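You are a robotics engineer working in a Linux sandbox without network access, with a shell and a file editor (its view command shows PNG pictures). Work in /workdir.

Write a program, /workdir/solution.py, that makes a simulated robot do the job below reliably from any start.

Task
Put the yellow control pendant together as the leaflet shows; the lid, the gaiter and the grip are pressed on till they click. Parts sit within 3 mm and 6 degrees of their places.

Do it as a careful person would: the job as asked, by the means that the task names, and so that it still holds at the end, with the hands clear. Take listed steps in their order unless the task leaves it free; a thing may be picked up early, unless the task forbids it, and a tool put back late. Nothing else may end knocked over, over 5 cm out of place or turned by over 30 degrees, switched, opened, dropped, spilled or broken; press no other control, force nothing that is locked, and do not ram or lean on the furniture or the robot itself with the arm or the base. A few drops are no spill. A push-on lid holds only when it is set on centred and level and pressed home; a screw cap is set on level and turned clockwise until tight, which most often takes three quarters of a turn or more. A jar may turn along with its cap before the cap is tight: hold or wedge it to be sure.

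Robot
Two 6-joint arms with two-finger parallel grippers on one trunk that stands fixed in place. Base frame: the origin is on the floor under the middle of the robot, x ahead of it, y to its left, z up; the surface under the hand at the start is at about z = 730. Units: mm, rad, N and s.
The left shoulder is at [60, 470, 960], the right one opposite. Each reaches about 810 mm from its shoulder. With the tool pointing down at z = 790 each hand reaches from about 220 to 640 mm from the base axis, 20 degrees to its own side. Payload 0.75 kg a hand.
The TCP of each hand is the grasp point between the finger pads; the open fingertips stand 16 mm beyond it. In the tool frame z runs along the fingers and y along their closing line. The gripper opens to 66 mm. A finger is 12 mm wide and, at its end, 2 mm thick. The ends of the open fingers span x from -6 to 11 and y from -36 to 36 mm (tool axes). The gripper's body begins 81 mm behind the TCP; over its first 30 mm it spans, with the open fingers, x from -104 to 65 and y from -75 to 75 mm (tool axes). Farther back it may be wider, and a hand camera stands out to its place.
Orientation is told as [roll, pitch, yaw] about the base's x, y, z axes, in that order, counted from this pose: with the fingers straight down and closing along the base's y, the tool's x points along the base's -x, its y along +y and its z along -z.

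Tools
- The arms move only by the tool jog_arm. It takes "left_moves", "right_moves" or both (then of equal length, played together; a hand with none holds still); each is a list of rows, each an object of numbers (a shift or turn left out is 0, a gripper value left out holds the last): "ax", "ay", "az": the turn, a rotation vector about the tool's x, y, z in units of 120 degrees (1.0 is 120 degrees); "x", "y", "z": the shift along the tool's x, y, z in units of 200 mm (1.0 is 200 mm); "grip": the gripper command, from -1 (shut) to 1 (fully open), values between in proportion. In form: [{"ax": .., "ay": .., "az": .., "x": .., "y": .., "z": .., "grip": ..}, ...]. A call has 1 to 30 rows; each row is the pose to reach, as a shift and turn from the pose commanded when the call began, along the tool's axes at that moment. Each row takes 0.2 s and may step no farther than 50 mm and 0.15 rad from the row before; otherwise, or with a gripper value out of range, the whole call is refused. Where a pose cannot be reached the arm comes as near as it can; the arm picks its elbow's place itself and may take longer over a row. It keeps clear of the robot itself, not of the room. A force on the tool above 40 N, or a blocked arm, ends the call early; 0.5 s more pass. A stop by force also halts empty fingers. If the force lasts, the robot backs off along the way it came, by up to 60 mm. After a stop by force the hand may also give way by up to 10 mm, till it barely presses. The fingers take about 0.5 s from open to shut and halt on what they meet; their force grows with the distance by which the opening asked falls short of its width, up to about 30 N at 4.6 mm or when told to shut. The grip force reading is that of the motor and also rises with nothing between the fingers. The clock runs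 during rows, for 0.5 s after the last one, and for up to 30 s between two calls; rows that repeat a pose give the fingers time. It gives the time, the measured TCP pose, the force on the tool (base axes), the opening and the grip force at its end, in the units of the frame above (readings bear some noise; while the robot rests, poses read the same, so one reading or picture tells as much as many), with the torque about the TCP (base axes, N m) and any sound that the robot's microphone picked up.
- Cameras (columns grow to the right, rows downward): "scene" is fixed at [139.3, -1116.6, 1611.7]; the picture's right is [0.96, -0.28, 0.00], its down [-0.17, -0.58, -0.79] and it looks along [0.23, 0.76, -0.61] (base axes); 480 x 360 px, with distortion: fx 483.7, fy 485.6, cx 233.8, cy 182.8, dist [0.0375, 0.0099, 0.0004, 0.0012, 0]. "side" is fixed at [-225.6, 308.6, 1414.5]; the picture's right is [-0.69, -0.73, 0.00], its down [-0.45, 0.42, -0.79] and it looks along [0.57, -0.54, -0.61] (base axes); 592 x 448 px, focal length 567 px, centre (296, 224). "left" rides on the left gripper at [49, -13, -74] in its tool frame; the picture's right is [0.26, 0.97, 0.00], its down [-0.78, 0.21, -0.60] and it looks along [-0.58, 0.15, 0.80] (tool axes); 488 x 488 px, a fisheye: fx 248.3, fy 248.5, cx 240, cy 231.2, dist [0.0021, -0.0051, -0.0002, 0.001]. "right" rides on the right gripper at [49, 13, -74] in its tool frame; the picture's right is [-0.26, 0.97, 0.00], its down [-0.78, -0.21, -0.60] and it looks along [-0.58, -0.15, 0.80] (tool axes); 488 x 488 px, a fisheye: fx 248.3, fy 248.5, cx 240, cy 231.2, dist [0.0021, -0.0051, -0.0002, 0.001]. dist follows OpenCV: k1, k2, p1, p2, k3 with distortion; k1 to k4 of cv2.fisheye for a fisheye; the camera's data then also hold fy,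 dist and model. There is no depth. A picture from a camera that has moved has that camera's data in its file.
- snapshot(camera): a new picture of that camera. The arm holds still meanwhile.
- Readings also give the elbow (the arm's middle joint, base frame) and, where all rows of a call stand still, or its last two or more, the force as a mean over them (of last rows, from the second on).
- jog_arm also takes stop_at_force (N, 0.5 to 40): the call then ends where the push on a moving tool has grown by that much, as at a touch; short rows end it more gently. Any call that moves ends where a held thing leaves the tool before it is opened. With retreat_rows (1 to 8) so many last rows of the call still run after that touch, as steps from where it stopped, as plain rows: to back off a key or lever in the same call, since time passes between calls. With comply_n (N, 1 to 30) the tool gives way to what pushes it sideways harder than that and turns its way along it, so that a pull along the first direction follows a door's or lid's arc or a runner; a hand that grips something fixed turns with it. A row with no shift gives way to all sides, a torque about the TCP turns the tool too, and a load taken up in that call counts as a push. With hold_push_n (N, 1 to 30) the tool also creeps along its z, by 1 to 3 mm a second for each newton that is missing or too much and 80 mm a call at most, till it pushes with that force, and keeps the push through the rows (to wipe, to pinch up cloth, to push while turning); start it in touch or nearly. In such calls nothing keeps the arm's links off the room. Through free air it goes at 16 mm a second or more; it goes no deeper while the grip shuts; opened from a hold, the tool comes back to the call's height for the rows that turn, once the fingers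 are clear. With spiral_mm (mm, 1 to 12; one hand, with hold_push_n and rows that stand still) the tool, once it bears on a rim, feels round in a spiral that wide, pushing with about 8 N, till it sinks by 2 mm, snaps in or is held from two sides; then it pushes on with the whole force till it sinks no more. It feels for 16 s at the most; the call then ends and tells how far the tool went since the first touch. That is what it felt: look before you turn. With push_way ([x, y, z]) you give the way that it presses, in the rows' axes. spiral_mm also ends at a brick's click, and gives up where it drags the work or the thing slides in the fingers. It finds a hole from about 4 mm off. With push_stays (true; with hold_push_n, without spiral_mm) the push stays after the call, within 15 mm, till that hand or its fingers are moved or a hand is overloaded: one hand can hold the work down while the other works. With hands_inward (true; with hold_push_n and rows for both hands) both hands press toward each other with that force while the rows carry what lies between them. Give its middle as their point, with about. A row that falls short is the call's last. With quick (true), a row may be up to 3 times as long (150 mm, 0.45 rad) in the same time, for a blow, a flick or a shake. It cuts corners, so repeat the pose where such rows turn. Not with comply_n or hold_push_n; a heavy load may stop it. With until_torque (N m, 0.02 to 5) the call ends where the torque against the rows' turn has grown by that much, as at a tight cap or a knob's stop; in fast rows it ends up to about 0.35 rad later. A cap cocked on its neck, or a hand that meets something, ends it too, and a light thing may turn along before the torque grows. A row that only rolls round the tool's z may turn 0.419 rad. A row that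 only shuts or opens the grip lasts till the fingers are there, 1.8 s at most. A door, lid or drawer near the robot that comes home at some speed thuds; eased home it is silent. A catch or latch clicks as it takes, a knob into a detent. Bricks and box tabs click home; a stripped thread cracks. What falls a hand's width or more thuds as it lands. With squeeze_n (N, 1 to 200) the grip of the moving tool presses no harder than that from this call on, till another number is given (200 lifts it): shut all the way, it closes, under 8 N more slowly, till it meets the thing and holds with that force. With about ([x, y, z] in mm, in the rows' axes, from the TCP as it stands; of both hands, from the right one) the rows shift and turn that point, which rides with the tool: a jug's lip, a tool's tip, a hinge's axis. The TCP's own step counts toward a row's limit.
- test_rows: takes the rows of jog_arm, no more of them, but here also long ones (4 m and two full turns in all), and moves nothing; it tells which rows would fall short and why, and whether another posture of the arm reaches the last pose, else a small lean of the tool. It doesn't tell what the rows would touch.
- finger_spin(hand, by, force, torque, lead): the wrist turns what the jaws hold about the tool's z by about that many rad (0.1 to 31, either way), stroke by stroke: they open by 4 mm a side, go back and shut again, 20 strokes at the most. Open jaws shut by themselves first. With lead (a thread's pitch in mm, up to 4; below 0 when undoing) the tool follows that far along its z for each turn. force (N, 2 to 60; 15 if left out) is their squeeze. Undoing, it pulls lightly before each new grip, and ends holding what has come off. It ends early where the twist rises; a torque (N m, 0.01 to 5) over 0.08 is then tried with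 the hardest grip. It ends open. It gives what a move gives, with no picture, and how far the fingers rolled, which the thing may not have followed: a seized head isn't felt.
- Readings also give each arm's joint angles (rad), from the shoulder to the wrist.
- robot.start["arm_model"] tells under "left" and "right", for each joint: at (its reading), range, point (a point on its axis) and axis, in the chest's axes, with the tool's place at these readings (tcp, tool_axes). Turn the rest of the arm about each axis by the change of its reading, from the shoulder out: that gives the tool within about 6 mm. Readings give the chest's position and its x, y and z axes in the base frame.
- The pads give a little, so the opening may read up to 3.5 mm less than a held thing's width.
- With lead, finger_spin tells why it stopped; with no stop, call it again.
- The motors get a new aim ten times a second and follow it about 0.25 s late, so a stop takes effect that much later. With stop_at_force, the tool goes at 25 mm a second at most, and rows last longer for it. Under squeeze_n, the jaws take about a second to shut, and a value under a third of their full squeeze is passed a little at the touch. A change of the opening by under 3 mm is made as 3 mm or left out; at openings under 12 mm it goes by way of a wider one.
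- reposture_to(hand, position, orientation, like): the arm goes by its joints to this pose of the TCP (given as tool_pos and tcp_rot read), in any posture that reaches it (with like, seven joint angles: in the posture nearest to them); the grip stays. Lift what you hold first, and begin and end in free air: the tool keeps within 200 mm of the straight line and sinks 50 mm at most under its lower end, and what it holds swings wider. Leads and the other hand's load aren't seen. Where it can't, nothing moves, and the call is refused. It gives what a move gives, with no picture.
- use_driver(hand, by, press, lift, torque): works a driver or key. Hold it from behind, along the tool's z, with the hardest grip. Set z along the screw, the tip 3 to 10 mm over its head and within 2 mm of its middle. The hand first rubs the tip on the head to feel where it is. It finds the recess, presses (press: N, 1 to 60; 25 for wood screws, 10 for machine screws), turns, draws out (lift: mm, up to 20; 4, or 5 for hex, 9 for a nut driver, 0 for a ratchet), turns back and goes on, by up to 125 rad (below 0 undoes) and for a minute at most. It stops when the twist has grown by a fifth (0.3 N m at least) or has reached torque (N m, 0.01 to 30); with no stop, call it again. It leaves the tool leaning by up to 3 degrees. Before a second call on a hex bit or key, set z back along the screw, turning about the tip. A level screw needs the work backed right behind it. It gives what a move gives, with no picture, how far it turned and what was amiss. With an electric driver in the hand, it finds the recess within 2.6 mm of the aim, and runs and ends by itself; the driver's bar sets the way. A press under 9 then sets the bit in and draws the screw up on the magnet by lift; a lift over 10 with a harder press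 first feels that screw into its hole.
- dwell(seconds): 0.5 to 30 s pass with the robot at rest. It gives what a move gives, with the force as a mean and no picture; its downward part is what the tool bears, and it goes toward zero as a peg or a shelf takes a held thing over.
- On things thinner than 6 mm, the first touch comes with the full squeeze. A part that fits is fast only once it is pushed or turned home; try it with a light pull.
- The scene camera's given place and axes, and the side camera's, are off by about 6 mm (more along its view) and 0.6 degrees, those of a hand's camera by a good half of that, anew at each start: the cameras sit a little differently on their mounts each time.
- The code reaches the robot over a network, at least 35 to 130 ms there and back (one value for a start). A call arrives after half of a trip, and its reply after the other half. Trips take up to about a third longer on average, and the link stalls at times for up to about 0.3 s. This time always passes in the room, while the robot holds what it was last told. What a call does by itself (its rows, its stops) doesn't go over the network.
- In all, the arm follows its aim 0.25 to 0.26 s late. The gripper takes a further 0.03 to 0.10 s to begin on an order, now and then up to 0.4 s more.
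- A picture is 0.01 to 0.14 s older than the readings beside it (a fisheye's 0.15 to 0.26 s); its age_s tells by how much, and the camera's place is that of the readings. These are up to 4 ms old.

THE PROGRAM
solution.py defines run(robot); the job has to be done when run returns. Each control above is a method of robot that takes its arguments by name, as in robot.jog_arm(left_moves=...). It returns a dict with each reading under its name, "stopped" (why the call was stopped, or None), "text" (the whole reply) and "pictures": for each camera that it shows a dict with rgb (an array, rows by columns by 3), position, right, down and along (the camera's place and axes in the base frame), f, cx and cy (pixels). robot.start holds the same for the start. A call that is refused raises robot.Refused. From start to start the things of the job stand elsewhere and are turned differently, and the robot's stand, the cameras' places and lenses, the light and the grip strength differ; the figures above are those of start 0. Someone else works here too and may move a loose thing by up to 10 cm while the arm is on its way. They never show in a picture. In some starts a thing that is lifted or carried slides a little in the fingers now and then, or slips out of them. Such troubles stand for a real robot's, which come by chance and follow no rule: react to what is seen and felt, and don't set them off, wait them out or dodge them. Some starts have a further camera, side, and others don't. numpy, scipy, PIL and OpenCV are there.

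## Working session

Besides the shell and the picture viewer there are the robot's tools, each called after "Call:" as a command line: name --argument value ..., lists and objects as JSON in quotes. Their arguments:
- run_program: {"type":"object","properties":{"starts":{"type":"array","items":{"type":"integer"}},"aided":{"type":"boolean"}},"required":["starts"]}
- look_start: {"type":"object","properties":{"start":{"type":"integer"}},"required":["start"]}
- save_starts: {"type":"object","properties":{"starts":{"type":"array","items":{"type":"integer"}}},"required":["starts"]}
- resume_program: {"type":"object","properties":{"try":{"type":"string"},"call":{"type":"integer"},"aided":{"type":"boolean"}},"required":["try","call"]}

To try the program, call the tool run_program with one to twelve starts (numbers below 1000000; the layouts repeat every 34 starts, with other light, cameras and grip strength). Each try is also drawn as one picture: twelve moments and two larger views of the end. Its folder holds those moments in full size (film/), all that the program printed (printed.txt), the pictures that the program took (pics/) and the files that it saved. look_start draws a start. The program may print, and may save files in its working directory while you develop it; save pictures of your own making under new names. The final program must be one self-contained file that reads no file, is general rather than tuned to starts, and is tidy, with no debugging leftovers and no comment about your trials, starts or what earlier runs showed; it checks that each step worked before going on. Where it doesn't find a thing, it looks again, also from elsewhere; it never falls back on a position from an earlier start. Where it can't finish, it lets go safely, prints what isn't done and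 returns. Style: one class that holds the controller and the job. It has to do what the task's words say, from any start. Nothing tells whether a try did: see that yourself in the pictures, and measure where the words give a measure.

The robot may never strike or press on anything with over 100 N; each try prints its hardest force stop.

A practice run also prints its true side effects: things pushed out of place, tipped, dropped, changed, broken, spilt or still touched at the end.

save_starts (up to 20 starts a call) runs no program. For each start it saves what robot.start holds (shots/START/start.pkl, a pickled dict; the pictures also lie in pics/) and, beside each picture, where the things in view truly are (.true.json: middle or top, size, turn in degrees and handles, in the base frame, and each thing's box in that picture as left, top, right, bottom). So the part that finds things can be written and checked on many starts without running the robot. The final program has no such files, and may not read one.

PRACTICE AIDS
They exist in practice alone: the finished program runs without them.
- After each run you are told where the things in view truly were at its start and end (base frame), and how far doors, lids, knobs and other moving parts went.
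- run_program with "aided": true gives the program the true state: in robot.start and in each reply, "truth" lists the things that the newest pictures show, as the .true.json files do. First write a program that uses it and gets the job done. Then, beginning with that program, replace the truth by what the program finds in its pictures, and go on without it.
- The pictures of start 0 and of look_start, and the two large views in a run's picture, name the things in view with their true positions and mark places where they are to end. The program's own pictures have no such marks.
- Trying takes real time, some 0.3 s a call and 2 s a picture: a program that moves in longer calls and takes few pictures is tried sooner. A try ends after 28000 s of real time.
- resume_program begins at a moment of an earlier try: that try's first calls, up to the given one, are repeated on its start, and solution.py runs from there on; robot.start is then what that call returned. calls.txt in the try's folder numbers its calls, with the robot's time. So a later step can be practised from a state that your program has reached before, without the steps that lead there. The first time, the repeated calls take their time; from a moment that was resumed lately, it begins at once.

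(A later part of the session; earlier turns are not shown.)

```bash
cd /workdir && cat src/h_job.py
```

```text
    # ------------------------------------------------------------ handling parts

    def reach_for(self, thing):
        """Bring a hand over a part and see it from close by; gives the plan that holds good then.

        A part that seems out of reach is looked for anew, since a far view may have misplaced it.
        """
        surveyed = False
        for _ in range(6):
            if thing.pose is None:
                self.recover(thing)
            try:
                plan, planned = self.plan(thing), thing.pose
            except Trouble:
                thing.lose(thing.pose)
                raise
            if plan.spot is not None and not surveyed:
                surveyed = True
                if any(self.review(picture, thing, within=420) for picture in self.sweep([plan.spot[:2, 3]], 0)):
                    continue
            arm, pose = plan.arm, planned @ plan.first_turn
            self.note('PLAN', thing.kind.name, arm.side, plan.cost, plan.hold.grasp.point, plan.hold.grasp.width, np.degrees(lean(pose @ plan.hold.pose @ frame(axes=TOOL_DOWN))), None if plan.spot is None else (plan.spot[:2, 3], round(np.degrees(lean(plan.last_turn)))))
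            self.make_way(arm)
            tool = pose @ plan.hold.pose
            self.travel(arm, shifted(tool, self.headroom(tool, OPEN, thing.top(pose, plan.hold.grasp) + 25, 9) * UP), grip=OPEN)
            picture = self.look(arm)
            if not self.locate(thing, picture, spread=tuple(np.maximum(thing.kind.spread, CLOSE_UP))):
                thing.lose(planned)
            elif not self.review(picture, thing) and not differ(planned, thing.pose, 12, 0.25):
                return plan
        raise Trouble(f"the {thing.kind.name} was not found")

    def sink(self, arm, target):
        """Go straight down to a pose, and ease off if something is in the way; gives the distance that is left."""
        free = arm.force[2]
        for _ in range(2):
            self.slide(arm, (target - arm.pose)[:3, 3] * UP)
            short = (arm.pose - target)[2, 3]
            self.note('at grasp', (arm.pose - target)[:3, 3], arm.force)
            if arm.force[2] > free + 2.2:
                self.slide(arm, max(short, 0.5) * UP)
                break
            if short < 0.9:
                break
        return short

    def touch(self, arm, expected):
        """Go down till the fingertips bear on something at about some pose; gives by how much higher that is."""
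        free = max(arm.force[2], 0)
        for stride in ((arm.pose - expected)[2, 3], 1.5, 1.5, 1.5, 1.5, 1.5):
            self.slide(arm, -stride * UP)
            self.note('touch', (arm.pose - expected)[:3, 3], arm.force)
            if arm.force[2] > free + BEARING:
                break
        return (arm.pose - expected)[2, 3]

    def squash(self, arm, gasket):
        """Ease the gasket up till it gives between the fingers; if it is snagged and gave only in the air, it would fall."""
        start = arm.pose
        for _ in range(14):
            if arm.opening < 32 or (arm.pose - start)[2, 3] > 4:
                break
            self.slide(arm, 1.5 * UP)
            self.note('squash', (arm.pose - start)[:3, 3], arm.opening)
        if arm.opening >= 32:
            gasket.snagged = True
            self.glide(arm, start)
        return 15 < arm.opening and not gasket.snagged

    def close_on(self, thing, plan, pose):
        """Shut the fingers on a part and give the pose that it has; for a gasket that lies flat, they first feel for the table."""
        arm, kind, grasp = plan.arm, thing.kind, plan.hold.grasp
        tool, top, opening = pose @ plan.hold.pose, thing.top(pose, grasp), grasp.width + 2 * plan.margin
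        ready = self.headroom(tool, opening, min(top, 14) + 3, 2.5)
        self.grip(arm, opening, squeeze_n=200)
        self.glide(arm, shifted(tool, (ready + 6) * UP))
        self.settle(arm, shifted(tool, ready * UP), near=min(1.2, plan.margin / 2), square=0.02)
        if kind is GASKET and apply(pose, grasp.point)[2] < TABLE_HEIGHT + 6:
            short = self.touch(arm, shifted(tool, -0.5 * UP))
            pose = shifted(pose, short * UP)
            self.slide(arm, 1.5 * UP)
        else:
            short = self.sink(arm, shifted(tool, -(3 if kind is GASKET and plan.spot is not None else 0.4 + thing.deeper) * UP))
        held = short < 4.5 and self.grip(arm, 0, squeeze_n=kind.squeeze) and 0.35 * grasp.width < arm.opening < grasp.width + 2
        if held and kind is GASKET and grasp.seats and norm((pose - thing.goal)[:2, 3]) > 25:
            held = self.squash(arm, thing)
        if not held:
            self.note('BAD GRASP', arm.opening)
            thing.deeper += 1.5 if arm.opening < 0.35 * grasp.width else -1.5 * (kind is GAITER)
            self.grip(arm, opening + 3)
            self.glide(arm, shifted(tool, (max(top, ready) + 15) * UP))
            raise Trouble(f"the fingers got no good hold of the {kind.name}")
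        self.note('closed', arm.opening, self.reply[arm.side + '_grasp_force'], (arm.pose - tool)[:3, 3], arm.force)
        return pose

    def take(self, thing, plan):
        """Pick a part up and see how it sits in the fingers."""
        arm, grasp, nominal, self.clicked = plan.arm, plan.hold.grasp, inverse(plan.hold.pose), False
        try:
            pose = self.close_on(thing, plan, thing.pose @ plan.first_turn)
            off = apply(inverse(arm.pose) @ pose, grasp.point) - apply(nominal, grasp.point)
            arm.load, thing.pose = Load(thing, shifted(nominal, off * [1, 0, 1]), grasp.width, plan.last_turn), None
            heights = (2, 4) if self.threaded(arm) else (3, 12, 30)
            self.follow(arm, [arm.nearest(shifted(pose @ plan.hold.pose, height * UP)) for height in heights])
            if not self.see_load(arm, self.look(arm)):
                raise Trouble(f"the {thing.kind.name} does not sit well in the fingers")
        except Trouble:
            thing.distrust(plan.hold)
            raise
        thing.snagged = False

    def let_go(self, arm, rise):
        """Open a little and go straight up."""
        load, arm.load = arm.load, None
        load.thing.pose = arm.pose @ load.pose
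        self.grip(arm, min(OPEN, max(load.width, arm.opening) + 7))
        self.glide(arm, shifted(arm.pose, rise * UP))

    def set_aside(self, arm, spot):
        """Stand the held part on the table."""
        thing = arm.load.thing

        def tool(height):
            return shifted(spot, height * UP) @ inverse(arm.load.pose)

        self.travel(arm, tool(25))
        picture = self.look(arm)
        self.see_load(arm, picture)
        if self.review(picture) and clearance(apply(spot, thing.kind.bulk), self.scene()) < 8:
            raise Trouble(f"the place for the {thing.kind.name} is taken")
        self.settle(arm, tool(8), near=2, square=0.02)
        lowest = min(TABLE_HEIGHT, apply(tool(0), finger_points(round(arm.opening)))[:, 2].min() + 1)
        self.slide(arm, (tool(TABLE_HEIGHT - lowest - 1.5) - arm.pose)[:3, 3] * UP)
        self.note('aside', (arm.pose - tool(0))[:3, 3], arm.force)
        self.let_go(arm, thing.kind.height + 15)
        thing.pose = frame([*thing.pose[:2, 3], TABLE_HEIGHT], yaw=heading(thing.pose))
        if lean(spot) > 0.1:
            thing.lose(spot)

    def lay_down(self, arm):
        """Lower the held part right where it is, till it bears on something, and let go."""
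        thing = arm.load.thing
        self.slide(arm, (TABLE_HEIGHT - arm.load.points(arm.pose)[:, 2].min()) * UP, stop_at_force=15)
        self.let_go(arm, thing.kind.height + 15)
        thing.lose(arm.pose)

    def put_down(self, arm):
        """Get rid of a held part safely, at the best free spot."""
        load, thing = arm.load, arm.load.thing
        if self.threaded(arm):
            return self.let_go(arm, thing.kind.arrival)
        held = arm.pose @ load.pose
        self.take_stock()
        rests, scene = thing.kind.turns if lean(held) < 0.9 else thing.kind.laid_like(held), self.scene()
        poses = [spot @ rest for spot in islice(self.free_spots(thing, scene), 80) for rest in rests]
        ease, pose = best_of((-self.pose_cost(arm, pose @ inverse(load.pose), load.width + 6, 25, scene), pose) for pose in poses)
        if pose is None or ease == -np.inf:
            return self.lay_down(arm)
        self.set_aside(arm, pose)
        return thing.lose(arm.pose)

    @staticmethod
    def over_seat(arm, height):
        """The tool's pose that holds its part at some height above the seat."""
        return shifted(arm.load.thing.goal @ arm.load.turn, height * UP) @ inverse(arm.load.pose)

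    @staticmethod
    def miss(arm):
        """How far the held part is from its seat."""
        return (arm.pose @ arm.load.pose - arm.load.thing.goal)[:3, 3]

    def threaded(self, arm):
        """Whether the hand holds the gasket by its sides round the stick; lifted off again, it would buckle and fall."""
        return arm.load.thing.kind is GASKET and arm.load.width > 50 and np.all(np.abs(self.miss(arm)) < (25, 25, 60))

    def see_work(self, arm):
        """See how the held part and the case stand to each other now."""
        picture, before, load = self.look(arm), self.case.pose, arm.load
        seen = self.see_load(arm, picture)
        if not self.locate(self.case, picture) or differ(before, self.case.pose, 8, 0.08):
            self.surprise = before[:2, 3]
            raise Trouble("the case is not where it was")
        if not seen or arm.opening < 0.6 * load.width and load.thing.kind is not GASKET:
            raise Trouble(f"the {load.thing.kind.name} has slid too far in the fingers")

    def glance(self, arm):
        """Update the held part and the case from a picture, where it shows them well."""
        picture = self.look(arm)
        self.see_load(arm, picture)
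        agreement, pose = self.refit(self.case, picture, self.case.pose)
        self.note('glance', agreement, gap(self.case.pose, pose) * [1, 1, 1, 1e3, 1e3, 1e3])
        if agreement > 0.45 and not differ(pose, self.case.pose, 4, 0.03):
            self.case.pose = pose

    def line_up(self, arm):
        """Bring the held part exactly over its seat."""
        hover = arm.load.thing.kind.hover
        self.glide(arm, self.over_seat(arm, hover + 6))
        self.settle(arm, self.over_seat(arm, hover), near=1.5)
        self.see_work(arm)
        for _ in range(6):
            error = gap(arm.pose, self.over_seat(arm, hover))
            if norm(self.miss(arm)[:2]) < 0.5 and norm(error[3:]) < 0.012:
                break
            self.correct(arm, arm.pose @ step(0.8 * error))
        self.note('lined up', self.miss(arm), gap(arm.pose, self.over_seat(arm, 0))[3:] * 1e3)

    def trimmed(self, arm, aim, slack=0.9):
        """A commanded pose in which the wrist makes up for what the held part is off its seat sideways, unless that is resisted."""
        off, kind = self.miss(arm) * [1, 1, 0], arm.load.thing.kind
        twist = turn_vector(self.over_seat(arm, 0) @ inverse(arm.pose))[2] * (kind.symmetry != ROUND)
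        if self.miss(arm)[2] < kind.guided or arm.force @ unit(off) > min(4, kind.squeeze / 2):
            return aim
        return arm.rocked(aim, -unit(off) * min(0.7 * norm(off), 2) * (norm(off) > slack), twist * (abs(twist) > 0.004))

    def feel_down(self, arm):
        """Go down in small steps, and rub the part to and fro where it catches; tells whether it got to its seat."""
        kind, held, rubs, waits = arm.load.thing.kind, arm.load.pose, 0, 0
        for _ in range(90):
            height = self.miss(arm)[2]
            if height < kind.drop - 0.5:
                return True
            if arm.force[2] < BEARING + 0.7 + 0.2 * rubs:
                stride = 0.7 if arm.force[2] > BEARING else 3.0 if 7 < height < kind.entry - 6 else 1.1
                if height > kind.entry - 0.5 and norm(self.miss(arm)[:2]) > 0.6 and waits < 8:
                    stride, waits = 0, waits + 1
                if not self.jog(arm, [self.trimmed(arm, self.shifted_aim(arm, -stride * UP), 0.9 if stride else 0)] * 2):
                    break
                self.note('step', stride, self.miss(arm), arm.force, arm.opening, turn_vector(self.over_seat(arm, 0) @ inverse(arm.pose)) * 1e3)
                if height - self.miss(arm)[2] > 0.5 * stride or arm.force[2] < BEARING:
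                    continue
            if self.miss(arm)[2] < kind.drop + ((3.2 if kind is GAITER else 4) + 0.12 * rubs if kind.clicks else 1 + 0.25 * rubs):
                return True
            self.glance(arm)
            if rubs == len(kind.rubs) or arm.force[2] > 20 or differ(held, arm.load.pose, 4, 0.12):
                break
            if not self.wiggle(arm, self.trimmed(arm, arm.forward(arm.aim)), min(kind.rubs[rubs], kind.squeeze * 0.6)):
                break
            rubs += 1
            self.note('wiggle', rubs, self.miss(arm), arm.force, arm.opening)
        return False

    def press_home(self, arm):
        """Press the held part on till it clicks; while it won't, rub it about, and at last press harder."""
        self.grip(arm, 0, squeeze_n=200)
        for rub, forces in ((0, PRESSES[:-1]), (RUBS[0], PRESSES[:-1]), (RUBS[1], PRESSES)):
            if rub:
                self.wiggle(arm, self.trimmed(arm, arm.forward(arm.aim)), rub)
                self.note('rubbed', self.miss(arm), arm.force)
            if self.clicked or self.press(arm, forces):
                return True
        return False

    def press_on(self, arm, on_top):
        """Set the empty fingertips on a part, at about some pose of the tool, and press till it clicks."""
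        self.clicked = False
        self.settle(arm, shifted(on_top, 5 * UP), near=1.5, square=0.03)
        self.touch(arm, on_top)
        self.press(arm, PRESSES)
        self.glide(arm, shifted(on_top, LID.arrival * UP))

    def press_lid(self, arm):
        """Let go of the lid and press it home from above, since fingers that hold its rim would bear on the gasket."""
        rise = LID_FACE - apply(inverse(arm.load.pose), finger_points(round(arm.opening)))[:, 2].min()
        on_top = shifted(arm.pose, rise * UP)
        self.let_go(arm, rise + 9)
        self.grip(arm, 38)
        self.press_on(arm, on_top)

    def lower(self, arm):
        """Ease the held part into its seat, and press it home if it is the gaiter or the grip; tells whether that worked."""
        kind, self.clicked = arm.load.thing.kind, False
        for height in (40, kind.entry + 8, kind.entry + 2):
            if self.miss(arm)[2] > height + 1.5:
                self.slide(arm, height * UP - self.miss(arm) * [0.6, 0.6, 1])
                self.note('down', height, self.miss(arm), arm.force, arm.opening)
            if kind in (GASKET, GAITER) and height == kind.entry + 8 or abs(arm.opening - arm.load.seen_at) > 0.4 * arm.load.width:
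                self.see_work(arm)
        if not self.feel_down(arm):
            return False
        if kind.clicks:
            return self.clicked or kind is LID or self.press_home(arm)
        self.see_load(arm, self.look(arm))
        self.note('end', self.miss(arm))
        return self.miss(arm)[2] < kind.drop + 4

    def insert(self, thing, plan):
        """Bring the held part to its seat and let go of it there."""
        arm, kind = plan.arm, thing.kind
        if self.threaded(arm):
            arm.load.turn = inverse(thing.goal) @ kind.turned_like(thing.goal, arm.pose @ arm.load.pose)
            self.glide(arm, self.over_seat(arm, kind.entry + 3))
        else:
            across = self.case.pose[:3, 1] * np.sign(self.case.pose[:3, 1] @ (arm.shoulder - self.case.pose[:3, 3]))
            self.travel(arm, shifted(self.over_seat(arm, kind.arrival), across * (70 if kind is LID else 0)))
            self.see_work(arm)
            if kind is LID:
                self.glide(arm, self.over_seat(arm, kind.arrival))
        for probe in kind.probes:
            thing.probe = probe
            if differ(arm.load.pose, inverse(plan.hold.pose), 4, 0.1):
                if self.pose_cost(arm, self.over_seat(arm, kind.drop + 1), arm.load.width + 1, 15, self.scene()) == np.inf:
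                    raise Trouble(f"the {kind.name} has slid too far in the fingers")
            if not self.threaded(arm):
                self.line_up(arm)
            if self.lower(arm) or self.threaded(arm):
                return self.press_lid(arm) if kind is LID and not self.clicked else self.let_go(arm, kind.arrival + 10)
        thing.distrust(plan.hold)
        raise Trouble(f"the {kind.name} does not go into its seat")

    def seated(self, thing):
        near = thing.kind.apart(thing.pose, thing.goal) < (10 if thing.kind.clicks else thing.kind.tolerance)
        return near and (self.clicked or not thing.kind.clicks)

    def check_seat(self, arm, thing):
        """See that a part has stayed in its seat, from more sides if in doubt, and from then on count it as a piece of the case."""
        kind, pictures, agreement = thing.kind, [], 0.0
        self.grip(arm, OPEN)
        for view in (None, *SEAT_VIEWS):
            picture, before = self.view(arm, thing.goal[:3, 3], *view) if view else self.look(arm), self.case.pose
            if picture and self.locate(self.case, picture):
                for earlier in pictures:
                    earlier.pose = self.case.pose @ inverse(before) @ earlier.pose
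                pictures.append(picture)
                agreement = self.see_on_work(thing, pictures)
                if len(pictures) == 3 or agreement > 0.7 and kind not in (KEYPAD, GASKET) and kind.apart(thing.pose, thing.goal) < 2:
                    break
        if agreement < 0.25:
            thing.lose(thing.goal)
            raise Trouble(f"the {kind.name} is not seen in its seat")
        if not self.seated(thing) or agreement < thing.proof:
            thing.proof -= 0.1
            raise Trouble(f"the {kind.name} lies askew")
        if kind is BOARD:
            thing.seat = thing.seat @ step(gap(thing.goal, thing.pose).clip(-0.9, 0.9) * [1, 1, 0, 0, 0, 1])
        self.case.solids += [Moved(solid, inverse(self.case.pose) @ thing.goal) for solid in thing.solids]
        self.things.remove(thing)

    def fit(self, thing):
        """Take a part to its seat, by way of a better spot on the table if need be."""
        troubles = []
        for _ in range(20):
            try:
                for arm in self.arms:
                    if arm.load:
                        self.put_down(arm)
                self.take_stock()
                if thing.pose is None:
                    self.recover(thing)
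                    if self.seated(thing):
                        return self.check_seat(self.right, thing)
                plan = self.reach_for(thing)
                self.take(thing, plan)
                if plan.spot is None:
                    self.insert(thing, plan)
                    return self.check_seat(plan.arm, thing)
                self.set_aside(plan.arm, plan.spot @ plan.last_turn)
            except Trouble as trouble:
                self.note('TROUBLE', trouble, self.versus(thing))
                troubles.append(str(trouble))
                if troubles.count(str(trouble)) > (1 if "found" in str(trouble) else 6):
                    break
        raise Trouble(", ".join(dict.fromkeys(troubles)) or f"the {thing.kind.name} could not be brought to its seat")

    def press_top(self, part):
        """Press on a part that is in its seat."""
        arm, top, before = self.right, TOPS[part.kind], self.case.pose
        ways = self.ways(arm, part.kind.turns, shifted(part.goal, 5 * UP), top.holds(), self.scene(), 65, (0,))
        if not ways:
            raise Trouble(f"the top of the {part.kind.name} is out of reach")
        hold = min(ways, key=lambda hold: hold.cost + ways[hold][0])
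        tool = ways[hold][1] @ hold.pose
        self.travel(arm, shifted(part.goal @ tool, 70 * UP), grip=OPEN)
        if self.locate(self.case, self.look(arm)) and not differ(before, self.case.pose, 8, 0.08):
            self.grip(arm, top.width)
            self.glide(arm, shifted(part.goal @ tool, 12 * UP))
            self.press_on(arm, part.goal @ tool)

    def make_fast(self):
        """See to it that all catches hold, since one may have been heard to pop open again."""
        catches = sum(part.kind.clicks for part in self.parts)
        for part in [part for part in self.parts if part.kind in TOPS] * 2:
            if self.catches < catches:
                self.note('MAKE FAST', self.catches, part.kind.name)
                self.press_top(part)
        if self.catches < catches:
            raise Trouble("a part that had clicked has come loose again")

    def withdraw(self):
        """Leave the hands empty and clear of the work."""
        for arm in self.arms:
            for action in (self.put_down, self.lay_down, self.park):
                try:
                    if arm.load or action == self.park:
                        action(arm)
                except Trouble as trouble:
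                    print(f"While withdrawing: {trouble}.")

    def run(self):
        try:
            self.get_ready()
            for part in self.parts:
                self.fit(part)
            self.make_fast()
            print("The pendant is put together.")
        except Trouble as trouble:
            loose = [part.kind.name for part in self.parts if part in self.things]
            print(f"Stopped: {trouble}." + f" Not fitted: {', '.join(loose)}." * bool(loose))
        self.withdraw()
```

```bash
cd /workdir && cat src/g_plan.py && cat t67.py && cat droptest.py && cat poptest.py
```

```text
    # ------------------------------------------------------------ planning

    def pose_cost(self, arm, tool, opening, above, scene):
        """How awkward it is to work at a pose and to come down to it; infinite where that can't be done."""
        if tool[2, 2] > -0.6:
            return np.inf
        top = shifted(tool, above * UP)
        spare = min(arm.spare(tool), arm.spare(top))
        room = min(arm.room(arm.solve(tool)), arm.room(arm.solve(top))) if spare > 0 else -1
        if room < 0:
            return np.inf
        tips, hand = apply(tool, finger_points(round(opening))), apply(tool, HAND_POINTS)
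        tip_room = clearance(tips, scene, 6)
        hand_room = min(clearance(hand, scene, 25), hand[:, 2].min() - TABLE_HEIGHT)
        stand_room = self.stand_room(arm, tool, opening)
        if tip_room < 0.3 or hand_room < 6 or stand_room < 5:
            return np.inf
        return (max(0, 1 - stand_room / 20) ** 2 + max(0, 1 - spare / 30) ** 2 + max(0, 1 - room / 0.3) ** 2
                + (1 - tip_room / 6) ** 2 * 1.5 + (1 - hand_room / 25) ** 2)

    def ways(self, arm, turns, pose, holds, scene, above=25, margins=(3, 8), skews=SKEWS[:1]):
        """For each hold that the arm can have on a part at a pose: its cost, the part's turn and the fingers' margin."""
        found = {}
        for hold in holds:
            width, skewed = hold.grasp.width, [turn @ hold.pose @ skew @ inverse(hold.pose) for turn in turns for skew in skews]
            options = [(self.pose_cost(arm, pose @ turn @ hold.pose, width + 2 * margin, above, scene) - margin / 25, turn, margin)
                       for turn in skewed for margin in {min(margin, (OPEN - width) / 2) for margin in margins}]
            for cost, turn, margin in sorted(options, key=lambda option: option[0]):
                if cost < np.inf and clearance(apply(pose @ turn @ hold.pose, finger_points(round(width))), scene, 1) > -1:
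                    found[hold] = cost, turn, margin
                    break
        return found

    def picks(self, turns, pose, holds, scene):
        """The ways in which each arm can take a part; only if there are none may the hand come at it askew."""
        starts = {arm: self.ways(arm, turns, pose, holds, scene) for arm in self.arms}
        if any(starts.values()):
            return starts
        return {arm: self.ways(arm, turns, pose, holds, scene, 15, (3,), SKEWS) for arm in self.arms}

    @staticmethod
    def moves(arm, first, last, spot=None):
        """The plans for all holds that suit both ends of a move."""
        return [Plan(hold.cost + first[hold][0] + last[hold][0], arm, hold, first[hold][2], first[hold][1], last[hold][1], spot)
                for hold in first if hold in last]

    def free_spots(self, thing, scene, margin=7):
        """Poses in which a part can stand on the table, clear of other things; the handiest come first."""
        kind, (low, high) = thing.kind, self.table
        cells, eye = grid(low - 4, high + 4, 2), UP * 1e4
        depth = cast(scene, eye, unit(lifted(cells, TABLE_HEIGHT) - eye).reshape(-1, 3))[0].reshape(cells.shape[:2])
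        room = 2 * ndimage.distance_transform_edt(np.isinf(depth)) * np.all((cells >= low) & (cells <= high), -1)
        places, found = grid(low, high, 12).reshape(-1, 2), []
        for yaw in np.arange(0, 2 * np.pi / kind.symmetry - 0.01, np.pi / 12):
            index = ((places[:, None] + (kind.bulk @ about_z(yaw).T)[:, :2] - cells[0, 0]) / 2).round()
            least = ndimage.map_coordinates(room.T, np.moveaxis(index, -1, 0), order=0).min(1)
            costs = np.linalg.norm(places - RELAY, axis=1) / 400 + (1 - least / 25).clip(0) ** 2
            found += [(cost, frame([*place, TABLE_HEIGHT], yaw=yaw)) for cost, place in zip(costs[least > margin], places[least > margin])]
        given = []
        for _, spot in sorted(found, key=lambda pair: pair[0]):
            mark = np.r_[spot[:2, 3], 70 * spot[:2, 0]]
            if not given or np.linalg.norm(given - mark, axis=1).min() > 26:
                given.append(mark)
                yield spot

    def plan_rescue(self, thing):
        """A move that brings a part, just as it lies, from where none of its usual holds fits to a free spot."""
        kind, scene = thing.kind, self.scene(thing)
        for (depth, margin), arm in product(((3, 2.5), (0.5, 1.5), (-1.5, 1)), self.arms):
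            starts = self.ways(arm, [frame()], thing.pose, kind.loose_holds(thing.pose, depth), scene, 15, (margin,))
            best = sorted(starts, key=lambda hold: hold.cost + starts[hold][0])[:8]
            self.note('rescue', depth, arm.side, len(starts))
            for spot in islice(self.free_spots(thing, scene, 14), 40) if best else ():
                plans = self.moves(arm, starts, self.ways(arm, kind.laid_like(thing.pose), spot, best, scene, margins=(4,)), spot)
                if plans:
                    return cheapest(plans)
        raise Trouble(f"the {kind.name} is out of reach")

    def plan_righting(self, thing):
        """The next move of a fallen part: onto its foot if that can be done, or else to lie where it can."""
        kind, scene = thing.kind, self.scene(thing)
        fall, turned = min(product(kind.falls, kind.turns), key=lambda pair: lean(thing.pose @ pair[1] @ inverse(pair[0].tipped())))
        if not any(self.picks([turned], thing.pose, fall.holds, scene).values()):
            return self.plan_rescue(thing)
        spots = list(islice(self.free_spots(thing, scene, 10), 60))

        def tippings(pose, less, places):
            starts = self.picks([turned], pose, fall.holds, scene)
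            rests, plans = [turn @ kind.laid(fall.tipped(less)) for turn in kind.turns[::kind.symmetry // 12 or 1]], []
            for spot, rest, arm in product(places, rests, self.arms):
                for plan in self.moves(arm, starts[arm], self.ways(arm, [rest], spot, starts[arm], scene, margins=(4,)), spot):
                    plan.cost += (np.arccos(-(rest @ plan.hold.pose)[2, 2]) / 0.6) ** 2 + cramped(spot @ rest, kind, scene)
                    plans.append(plan)
                if len(plans) > 150:
                    break
            return sorted(plans, key=lambda plan: plan.cost)

        for plan in tippings(thing.pose, RIGHTING, spots):
            return plan
        for spot in spots:
            for plan in {plan.last_turn.tobytes(): plan for plan in tippings(thing.pose, 0, [spot])[::-1]}.values():
                onward = tippings(spot @ plan.last_turn @ inverse(turned), RIGHTING, spots[:8])
                if onward and onward[0].cost < 6:
                    return plan
        return self.plan_rescue(thing)

    def plan(self, thing):
        """The next move of a part: to its seat if an arm can do that well, or else to a better spot on the table.

        A part that leans may have to be set down leaning, to tip onto its foot there.
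        """
        kind, scene = thing.kind, self.scene(thing)
        if kind.falls and lean(thing.pose) > 0.9:
            return self.plan_righting(thing)

        def ways(arm, pose, holds, **how):
            return self.ways(arm, kind.turns, pose, holds, scene, **how)

        usable = [hold for hold in thing.holds if not (thing.snagged and hold.grasp.seats)]
        starts = self.picks(kind.turns, thing.pose, usable, scene)
        seats = ways(self.right, shifted(thing.goal, kind.drop * UP), [hold for hold in thing.holds if hold.grasp.seats],
                     above=min(kind.hover + 8, 65), margins=(1.5,))
        if not seats:
            raise Trouble(f"the seat of the {kind.name} is out of reach")
        ideal = min(hold.cost + way[0] for hold, way in seats.items())
        plans, rests = self.moves(self.right, starts[self.right], seats), [kind.turns]
        if lean(thing.pose) > 0.15:
            rests.append([kind.laid(frame(yaw=-heading(thing.pose)) @ frame(axes=thing.pose[:3, :3]))])
        for tried, spot in enumerate(self.free_spots(thing, scene) if any(starts.values()) else ()):
            if plans and cheapest(plans).cost < ideal + DETOUR + tried / 40:
                break
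            firsts = [plan for arm, turns in product(self.arms, rests)
                      for plan in self.moves(arm, starts[arm], self.ways(arm, turns, spot, starts[arm], scene, margins=(3,)), spot)]
            for plan in firsts:
                plan.cost += 2 * (lean(plan.last_turn) > 0.15)
            if firsts:
                first = cheapest(firsts)
                onward = [plan.cost for plan in self.moves(self.right, ways(self.right, spot, seats), seats)]
                if first.arm is self.left and min(onward, default=9) > ideal + 2:
                    onward += [ideal + DETOUR + 1 + hold.cost + way[0] for hold, way in ways(self.right, spot, thing.holds).items()]
                if onward:
                    first.cost += min(onward) + DETOUR + cramped(spot, kind, scene)
                    plans.append(first)
        return cheapest(plans) if plans else self.plan_rescue(thing)
from eng import *
print=builtins.print
def seams(picture,pose):
    pixels=picture.project(apply(pose,lifted(grid((-6.5,-6),(6.6,6),0.25),17.6)))
    if not picture.shows(pixels).all(): return np.nan
    profile=tone(picture.sample(pixels))[...,0].mean(0)
    dips=np.minimum(profile[:-12],profile[12:])-profile[6:-6]
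    return dips[:12].max(),dips[-12:].max()
out=pickle.load(open('grom.pkl','rb'))
for run,i,true,T,ag in sorted(out,key=lambda o:-o[2]):
    r=[]
    for j in (i-2,i-1,i):
        p=loadp(run,j)['pic']; Tj=fit_shape(p,GROMMET.solids,T,SEATED,reaches=NEAR[2:])[0]
        r.append((np.round(seams(p,T),2).tolist(),np.round(seams(p,Tj),2).tolist()))
    if true>90 or ag>.6 or max(np.max(x) for x in r)>.03: print(run,true,'%.2f'%ag,r)
# ordinary close-ups of upright grommets
v=[]
for f in sorted(glob.glob('runs/0[56]*/log.txt')):
    last=0
    for l in open(f):
        m=re.match(r'   pic (\d+)',l)
        if m: last=int(m[1])
        if 'locate slot grommet' in l:
            D=loadp(f[5:-8],last); p=D['pic']
            c=[T for n,T in D['things'] if n=='slot grommet' and T is not None]
            T=min(c,key=lambda T:norm(T[:3,3]-D['tool'][:3,3])); 
            if lean(T)>.3: continue
            t=min([t for t in D['truth'] if t['name']=='slot grommet'],key=lambda t:norm(T[:3,3]-t['centre']))
            T=fit_shape(p,GROMMET.solids,T,(4,4,3,.004,.004,.1),reaches=NEAR)[0]
            v.append((t['tilt'],np.max(seams(p,T)),f[5:17]))
print(len(v),sorted([(round(float(x[1]),3),x[2]) for x in v if x[0]<20 and x[1]==x[1]])[-6:],[(round(float(x[1]),3),x[2]) for x in v if x[0]>20], sum(x[1]!=x[1] for x in v))
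from eng import *
import eng
def drop_run(robot,order,over_case=0.3):
    def run(J):
        J.get_ready(); rng=np.random.default_rng(int(abs(J.case.pose[0,3]*1000))%9999)
        checkpoint(J,'ready')
        for i in order:
            th=J.parts[i]; print('=====',i,th.kind.name,'cpu %.0f'%time.process_time())
            try:
                for arm in J.arms:
                    if arm.load: J.put_down(arm)
                plan=J.reach_for(th); J.take(th,plan); arm=plan.arm
                if arm is J.right and rng.random()<over_case: P=apply(J.case.pose,[rng.uniform(-80,80),rng.uniform(-12,12),rng.uniform(65,110)]); tilt=0.15
                else:
                    sp=list(islice(J.free_spots(th,J.scene(),25),25)); P=sp[rng.integers(len(sp))][:3,3]+[0,0,rng.uniform(40,70)]; tilt=0.75
                for _ in range(200):
                    Rr=turn(about_z(rng.uniform(0,6.3))[:,0]*tilt*rng.uniform(.85,1.2))@about_z(rng.uniform(0,6.3))
                    tool=frame(P,Rr)@inverse(arm.load.pose)
                    if arm.spare(tool)>10 and arm.room(arm.solve(tool))>.05 and J.room_at(arm,tool,J.scene())>12 and apply(tool,HAND_POINTS)[:,2].min()>750 and tool[2,2]<-.5: break
                else: tool=shifted(arm.pose,30*UP)
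                J.travel(arm,tool); arm.load=None; J.grip(arm,OPEN); J.grip(arm,OPEN); th.lose(arm.pose); J.note('DROPPED',P)
                for k in range(5):
                    try:
                        for arm in J.arms:
                            if arm.load: J.put_down(arm)
                        if th.pose is None: J.recover(th)
                        J.note('STATE',th.kind.name,np.degrees(lean(th.pose)),th.pose[:3,3],J.versus(th,th.pose))
                        if lean(th.pose)<0.1 and th.pose[2,3]<733: J.note('RESULT ok',th.kind.name,k); break
                        plan=J.reach_for(th)
                        if plan.spot is None:
                            for sp in islice(J.free_spots(th,J.scene(th),15),60):
                                w=J.ways(plan.arm,th.kind.turns,sp,[plan.hold],J.scene(th))
                                if w: plan.spot=sp; plan.last_turn=w[plan.hold][1]; break
                        J.take(th,plan); J.set_aside(plan.arm,plan.spot@plan.last_turn)
                    except Trouble as t:
                        J.note('TROUBLE',t,J.versus(th))
                        if 'found' in str(t) or 'reach' in str(t): break
            except Trouble as t: J.note('TROUBLE (setup)',t)
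        J.withdraw()
    PendantJob.run=run
    dev_run(robot)
import sys; sys.path.insert(0,'/workdir')
from eng import *
import eng, os
def run(robot):
    start=int(re.findall(r'start(\d+)',os.getcwd())[-1]) if 'start' in os.getcwd() else int(abs(robot.start['right_tool_pos'][0])*10)
    cls=PendantJob; ph=cls.press_home; ins=cls.insert
    if start in (376,391,255,388,396,401) or ('start' not in os.getcwd() and start%2):
        def press_home(s,arm):
            if arm.load.thing.kind is GRIP:
                for size in (5,6,7,8,9):
                    if s.catches<2: break
                    s.wiggle(arm,arm.forward(arm.aim),size); s.note('FORCED rub',size,s.catches,s.miss(arm),arm.force)
            return ph(s,arm)
        cls.press_home=press_home
    else:
        def insert(s,th,plan):
            if th.kind is GRIP and not getattr(th,'biased',0):
                th.biased=1; a=start*1.7; th.seat=th.seat@frame(2.8*about_z(a)[:,0]); s.note('FORCED bias',2.8*about_z(a)[:,0])
            return ins(s,th,plan)
        cls.insert=insert
    dev_run(robot)
```

```bash
cd /workdir && sed -n 1,290p src/f_ctl.py
```

```text
# ---------------------------------------------------------------- the controller and the job

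ROW_UNITS = np.repeat([200.0, np.radians(120)], 3)
STIFFNESS = np.array([250e3, 280e3, 220e3, 75e3, 75e3, 75e3])
PARKS = {"left": (330, 300, 950), "right": (330, -330, 950)}
DETOUR = 1.0
# A fallen part is turned up by this much and then tips onto its foot.
RIGHTING = np.radians(72)
# An upward force above this tells that the hand bears on something.
BEARING = 3.2
PRESSES = (12, 20, 26, 31, 35, 50)
SIGHT = unit([-0.25, 0, 0.97])
# Places to look at, in a first and a second sweep of the table.
SWEEPS = ([(540, 130), (320, 110), (290, -120), (540, -120), (540, -420), (290, -400)],
          [(430, 230), (620, 40), (250, 20), (420, -30), (620, -270), (420, -520), (230, -260), (420, -270)])
# Views of the case that tell an arm's errors: the distance, the hand's lean, the side that it leans to, and its roll.
CASE_VIEWS = {"right": [(260, 0, 0, -0.7), (220, 0, 0, 0.8), (200, 0.5, 0, 0), (200, 0.45, 1.5, -1.5), (200, 0.45, -1.5, 1.5),
                        (200, 0.3, 3.1, -2.3)],
              "left": [(330, 0.5, 0, 0), (330, 0.6, 0, 1.2), (330, 0.6, 0, -1.2)]}
SEAT_VIEWS = [(170, 0.45, 1.5, -1.2), (170, 0.45, -1.5, 1.2), (170, 0.4, 0, 0)]
# Views from higher up, for places close by the stand.
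HIGH_VIEWS = [(210, 0.4, -1.9, 0), (210, 0.4, 1.9, 0), (210, 0.3, 3.1, 0)]
# How far a pose may be off, in shifts and turns.
UNSURE, SEATED, ASKEW = (15, 15, 15, 0.08, 0.08, 0.08), (1, 1, 1, 0.02, 0.02, 0.02), (6, 6, 5, 0.12, 0.12, 0.1)
DROPPED, CLOSE_UP = (8, 8, 12, 0.25, 0.25, 0.15), (4, 4, 3, 0, 0, 0)
HELD, SLID = (1.5, 0.3, 0.7, 0.005, 0.04, 0.015), (5, 0.4, 5, 0.006, 0.25, 0.02)
# A part that is held by a round key may also spin, and a long one may swing.
SPIN, SWINGS = np.array([0, 0, 0, 0.015, 0, 0.07]), (0.35, -0.35, 0.7, -0.7)
NEAR, FAR = (8, 5, 3, 1.5), (20, 14, 9, 6, 4, 2.5, 1.5)


class Trouble(Exception):
    """A step did not go as it should."""


class PendantJob:
    """Puts the control pendant together."""

    def __init__(self, robot):
        self.robot, self.reply, self.clicked, self.phase = robot, robot.start, False, 0
        self.left, self.right = Arm("left", robot.start), Arm("right", robot.start)
        self.arms = self.right, self.left
        self.case, self.leaflet, self.table = Thing(CASE), Thing(LEAFLET), None
        self.surprise, self.catches = None, 0
        board, lid = Thing(BOARD, self.case, (0, 0, 28)), Thing(LID, self.case, (0, 0, 41))
        self.parts = [*(Thing(GROMMET, self.case, (x, 0, 26)) for x in (-90, 90)),
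                      *(Thing(DAMPER, self.case, (x, 0, 16)) for x in (-POST, POST)),
                      board,
                      Thing(KEYPAD, board, (KEYS, 0, 2)),
                      Thing(GASKET, self.case, (0, 0, 44)),
                      lid,
                      Thing(GAITER, lid, (STICK, 0, 11)),
                      Thing(COLLAR, lid, (STICK, 0, 14)),
                      Thing(GRIP, board, (STICK, 0, 60))]
        self.things = sorted([self.case, self.leaflet, Thing(REST), *self.parts], key=lambda thing: PLAINEST.index(thing.kind))

    def scene(self, *without):
        """The things on the table whose places are known, as solids and poses."""
        return [(thing.solids, thing.pose) for thing in self.things if thing.pose is not None and thing not in without]

    def surroundings(self, thing):
        """All that may hide a thing: the stand, the other things and what the hands hold."""
        loads = [(arm.load.thing.solids, arm.pose @ arm.load.pose) for arm in self.arms if arm.load]
        return [(STAND, frame()), *self.scene(thing), *loads]

    # ------------------------------------------------------------ moving

    def jog(self, arm, aims, grip=None, **options):
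        """Send the arm through some commanded poses, in steps that fit a row; tells whether it got through them."""
        aims = [between for last, aim in zip([arm.forward(arm.aim), *aims], aims) for between in stages(last, aim, 48, 0.143)]
        for first in range(0, len(aims), 30):
            origin, rows = arm.forward(arm.aim), []
            for aim in aims[first:first + 30]:
                change = (gap(origin, aim) / ROW_UNITS).round(7)
                rows.append(dict(zip(("x", "y", "z", "ax", "ay", "az"), change.tolist())))
                if grip is not None:
                    rows[-1]["grip"] = float(np.clip(2 * grip / OPEN - 1, -1, 1))
            try:
                self.reply = self.robot.jog_arm(**{arm.side + "_moves": rows}, **options)
            except self.robot.Refused as refusal:
                raise Trouble(f"a move of the {arm.side} arm was refused") from refusal
            stopped = self.reply["stopped"]
            arm.read(self.reply)
            arm.aim = arm.reading if stopped else arm.solve(aim)
            for sound in re.findall(r"\b(snap|click|pop)", self.reply["text"]):
                self.clicked = sound != "pop"
                self.catches += 1 if self.clicked else -1
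            if arm.load and (arm.opening < 2 or "left the tool" in (stopped or "")):
                thing, place = arm.load.thing, arm.pose
                self.note('SLIP', thing.kind.name, arm.pose[:3, 3])
                self.let_go(arm, 30)
                thing.lose(place)
                raise Trouble(f"the {thing.kind.name} slipped out of the fingers")
            if stopped:
                return False
        return True

    def steer(self, arm, aims, **options):
        """Move the joints' aims through some values, in steps that fit a row."""
        poses, last = [], arm.aim
        for aim in aims:
            probes = [arm.forward(q) for q in np.linspace(last, aim, 7)]
            steps = [gap(a, b) for a, b in zip(probes, probes[1:])]
            count = int(6 * max(max(norm(s[:3]) / 42, norm(s[3:]) / 0.125) for s in steps)) + 1
            poses += [arm.forward(q) for q in np.linspace(last, aim, count + 1)[1:]]
            last = aim
        return self.jog(arm, poses + poses[-1:], **options)

    def expect_free(self, arm, got_through):
        if not got_through:
            self.surprise = arm.pose[:2, 3]
            raise Trouble(f"the {arm.side} arm was stopped on its way")

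    def follow(self, arm, path, **options):
        """Move through some joint angles in free air, making up for the joints' sag and play."""
        rest, play = arm.reading + arm.sag(arm.reading), arm.play(arm.reading)
        arm.aim = np.clip(arm.aim, rest - 1.4 * play, rest + 1.4 * play)
        slack, last, aims = (arm.aim - rest) / play, arm.angles, []
        for q in path:
            slack = np.where(np.abs(q - last) > 0.002, np.sign(q - last), slack)
            aims.append(q - arm.error(q) + arm.sag(q) + slack * arm.play(q))
            last = q
        self.expect_free(arm, self.steer(arm, aims, **options))

    def glide(self, arm, target, **options):
        """Go along a straight line to a near pose."""
        self.follow(arm, [arm.nearest(pose) for pose in stages(arm.pose, target, 12, 0.1)], **options)

    def shifted_aim(self, arm, shift):
        """The commanded pose, not turned, that shifts the tool by so much in base axes."""
        origin, place = arm.forward(arm.aim), arm.pose[:3, 3]
        effects = [arm.forward(arm.angles + arm.solve(shifted(origin, 0.1 * e)) - arm.aim)[:3, 3] - place for e in np.eye(3)]
        return shifted(origin, np.linalg.solve(np.transpose(effects), 0.1 * np.asarray(shift, float)))

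    def slide(self, arm, shift, pace=8.0, **options):
        """Go on by a shift without turning; the joints keep their play if it continues the last move."""
        origin, goal = arm.forward(arm.aim), self.shifted_aim(arm, shift)
        shares = np.linspace(0, 1, int(norm(shift) / pace) + 2)[1:]
        return self.jog(arm, [shifted(origin, (goal - origin)[:3, 3] * s) for s in [*shares, 1]], **options)

    def swing(self, arm, aim):
        """Come to a commanded pose from above and from one side, so that the play is always taken up alike."""
        q = arm.solve(aim)
        back = (2 * arm.play(q) + [0.004, 0.008, 0.006, 0, 0, 0]) * [-1, -1, -arm.elbow_way, 0, 0, 0]

        def away(shares):
            return shifted(aim, arm.wrist(q + back * [*shares, 0, 0, 0]) - arm.wrist(q))

        shares = [(0, 1, 0), (1, 1, 1), (1, 1, 1), (0.3, 1, 0.3), (0, 1, 0), (0, 0.5, 0), (0, 0.15, 0), (0, 0, 0), (0, 0, 0)]
        self.expect_free(arm, self.jog(arm, [away(s) for s in shares]))

    def settle(self, arm, target, near=0.4, square=0.009):
        """Bring the tool to a pose in free air, ready to go straight down from it."""
        q = arm.solve(target)
        arm.elbow_way = 1 if arm.wrist(q)[2] - 8 > arm.shoulder[2] else -1
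        aim = q - arm.error(q) + arm.sag(q) + arm.play(q) * [1, 1, arm.elbow_way, 0, -1, 0]
        self.follow(arm, [arm.solve(shifted(target, 6 * UP))])
        self.swing(arm, arm.forward(aim))
        for _ in range(6):
            miss = gap(arm.pose, target)
            if norm(miss[:3]) < near and norm(miss[3:]) < square:
                break
            self.correct(arm, target, square)

    def correct(self, arm, target, square=0.009):
        """One step toward a near pose; a small turn is left out, since turning unsettles the wrist."""
        if norm(gap(arm.pose, target)[3:]) > square:
            self.swing(arm, arm.forward(arm.aim + arm.solve(target) - arm.angles))
        else:
            self.swing(arm, self.shifted_aim(arm, (target - arm.pose)[:3, 3]))

    def wiggle(self, arm, origin, size):
        """Rub the tool's tip to and fro in all directions round a commanded pose, and twist it a little."""
        aims = []
        for row in range(1, 28):
            self.phase += 1
            shift = size * np.sin(row * np.pi / 3) * about_z(0.125 * self.phase)[:, 0]
            aims.append(arm.rocked(origin, shift, 0.004 * size * np.sin(0.73 * self.phase) * (row < 27)))
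        return self.jog(arm, aims + [origin])

    def stand_room(self, arm, pose, opening):
        """How far the hand would keep from the robot's own stand, which the arm judges by its readings."""
        q, points = arm.solve(pose), np.vstack([HAND_POINTS, finger_points(round(opening))])
        return off_stand(np.vstack([apply(pose, points), apply(arm.forward(q - arm.error(q) + arm.sag(q)), points)]))

    def room_at(self, arm, pose, scene):
        """How far the hand and its load would be from the things and the stand at a pose."""
        hand = apply(pose, np.vstack([HAND_POINTS, finger_points(round(arm.opening))]))
        room = min(clearance(hand, scene), self.stand_room(arm, pose, arm.opening) + 14)
        return min(room, clearance(arm.load.points(pose), scene), off_stand(arm.load.points(pose)) + 6) if arm.load else room

    def headroom(self, tool, opening, least, room):
        """How high over a pose, from some height on, the fingers first have so much room."""
        points, scene = apply(tool, finger_points(round(opening))), self.scene()
        return next((rise for rise in np.arange(least, least + 45, 3) if clearance(points + rise * UP, scene, room) >= room), least)

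    def travel(self, arm, target, **options):
        """Go up, across and down to a pose, high enough to clear all things; a load is kept low, and out from under the stand."""
        start, scene = arm.pose, self.scene()

        def leg(pose, height, inward):
            out = max(0, 18 - off_stand(arm.load.points(pose))) if arm.load else 0
            rise, clear = height - pose[2, 3], shifted(pose, [out, 0, 0])
            return ([arm.nearest(pose), arm.nearest(clear)] * (out > 0)
                    + [arm.nearest(shifted(clear, UP * rise * s), inward * s ** 3) for s in np.linspace(0, 1, int(rise / 25) + 2)])

        ways, lowest = [], max(start[2, 3], target[2, 3], TABLE_HEIGHT + (0 if arm.load else 120))
        for rise, inward in ((0, 0), (20, 0), (45, 0), (70, 0), (100, 0), (45, 60), (100, 70), (130, 140), (200, 200)):
            up, down = leg(start, lowest + rise, inward), leg(target, lowest + rise, inward)[::-1]
            across = np.linspace(up[-1], down[0], int(np.abs(up[-1] - down[0]) @ [600, 600, 300, 200, 200, 100] / 25) + 2)
            ways.append((min(self.room_at(arm, arm.forward(q), scene) for q in across), [*up[1:], *down]))
            if ways[-1][0] > 20:
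                break
        path = best_of(ways)[1]
        self.note('travel', arm.side, target[:3, 3], len(ways), best_of(ways)[0])
        self.follow(arm, path, **options)
        if differ(arm.pose, arm.forward(path[-1]), 12, 0.08):
            self.note('SHORT', gap(arm.pose, arm.forward(path[-1])), path[-1])
            self.follow(arm, path[-1:])
            if differ(arm.pose, arm.forward(path[-1]), 12, 0.08):
                raise Trouble(f"the {arm.side} arm fell short")

    def park(self, arm):
        if norm(arm.pose[:3, 3] - PARKS[arm.side]) > 30:
            self.travel(arm, frame(PARKS[arm.side], TOOL_DOWN), grip=None if arm.load else OPEN)

    def make_way(self, arm):
        self.park(self.left if arm is self.right else self.right)

    def press(self, arm, forces):
        """Push straight down with each of some forces in turn and ease off again; tells whether it clicked."""
        rest, lead = arm.aim, arm.rates(arm.angles).T @ -UP / STIFFNESS
        start = arm.pose  # dev
        for force in forces:
            done = self.steer(arm, np.linspace(arm.aim, rest + force * lead, 5)[1:])
            self.note('press', force, (arm.pose - start)[:3, 3], gap(start, arm.pose)[3:] * 1e3, arm.force, arm.opening)
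            if self.clicked or not done:
                break
        clicked = self.clicked
        if done:
            self.steer(arm, np.linspace(arm.aim, rest, 4)[1:])
        self.note('eased', (arm.pose - start)[:3, 3], arm.force)
        return clicked

    def grip(self, arm, opening, **options):
        return self.jog(arm, [arm.forward(arm.aim)] * 3, grip=opening, **options)

    # ------------------------------------------------------------ looking

    def look(self, arm):
        """A picture of a hand's camera, with its true pose and with the fingers marked."""
        picture = Picture(self.robot.snapshot(camera=arm.side)["pictures"][arm.side])
        picture.pose = arm.pose @ arm.mount
        picture.hide(fingers(round(arm.opening)), arm.pose)
        return picture

    def view(self, arm, point, distance, tilt=0.0, side=0.0, roll=0.0):
        """A picture of a point from about the asked direction and past the stand, or None if the arm can't get there."""
        outward, scene = about_z(bearing(arm.shoulder, point)), self.scene()
        for farther, extra in product((0, 30), sorted(np.arange(-0.7, 0.85, 0.1), key=abs)):
            axes = outward @ about_y(-extra) @ about_z(side) @ about_y(-tilt) @ about_z(roll - side) @ TOOL_DOWN
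            tool = frame(point - axes @ (arm.mount[:3, 3] + (distance + farther) * SIGHT), axes)
            open_sight = off_stand(np.linspace(apply(tool, arm.mount[:3, 3]), point)) > min(20, point[0] - STAND_FRONT - 1)
            if open_sight and arm.spare(tool) > 5 and arm.room(arm.solve(tool)) > 0.01 and self.room_at(arm, tool, scene) > 19:
                self.make_way(arm)
                self.travel(arm, tool)
                return self.look(arm)
        return None

    def sweep(self, spots, roll):
        """Pictures of some places on the table, each taken by the nearer hand if it can."""
        pictures = []
        for x, y in spots:
            point = np.array([x, y, TABLE_HEIGHT])
            for arm in sorted(self.arms, key=lambda arm: norm(point - arm.shoulder)):
                picture = self.view(arm, point, 290, roll=roll - bearing(arm.shoulder, point) / 2)
                if picture:
                    pictures.append(picture)
                    break
        return pictures

    def refit(self, thing, pictures, pose, spread=None, reaches=NEAR):
        """How well a thing's edges agree with pictures at best, near some pose, and the pose at which they do."""
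        prior = information_in(pose, spread or thing.kind.spread, pose[:3, 3])
        pose, agreement, _ = fit_shape(pictures, thing.solids, pose, prior, self.surroundings(thing), reaches)
        return agreement, pose

    def support(self, thing, pictures, pose):
```

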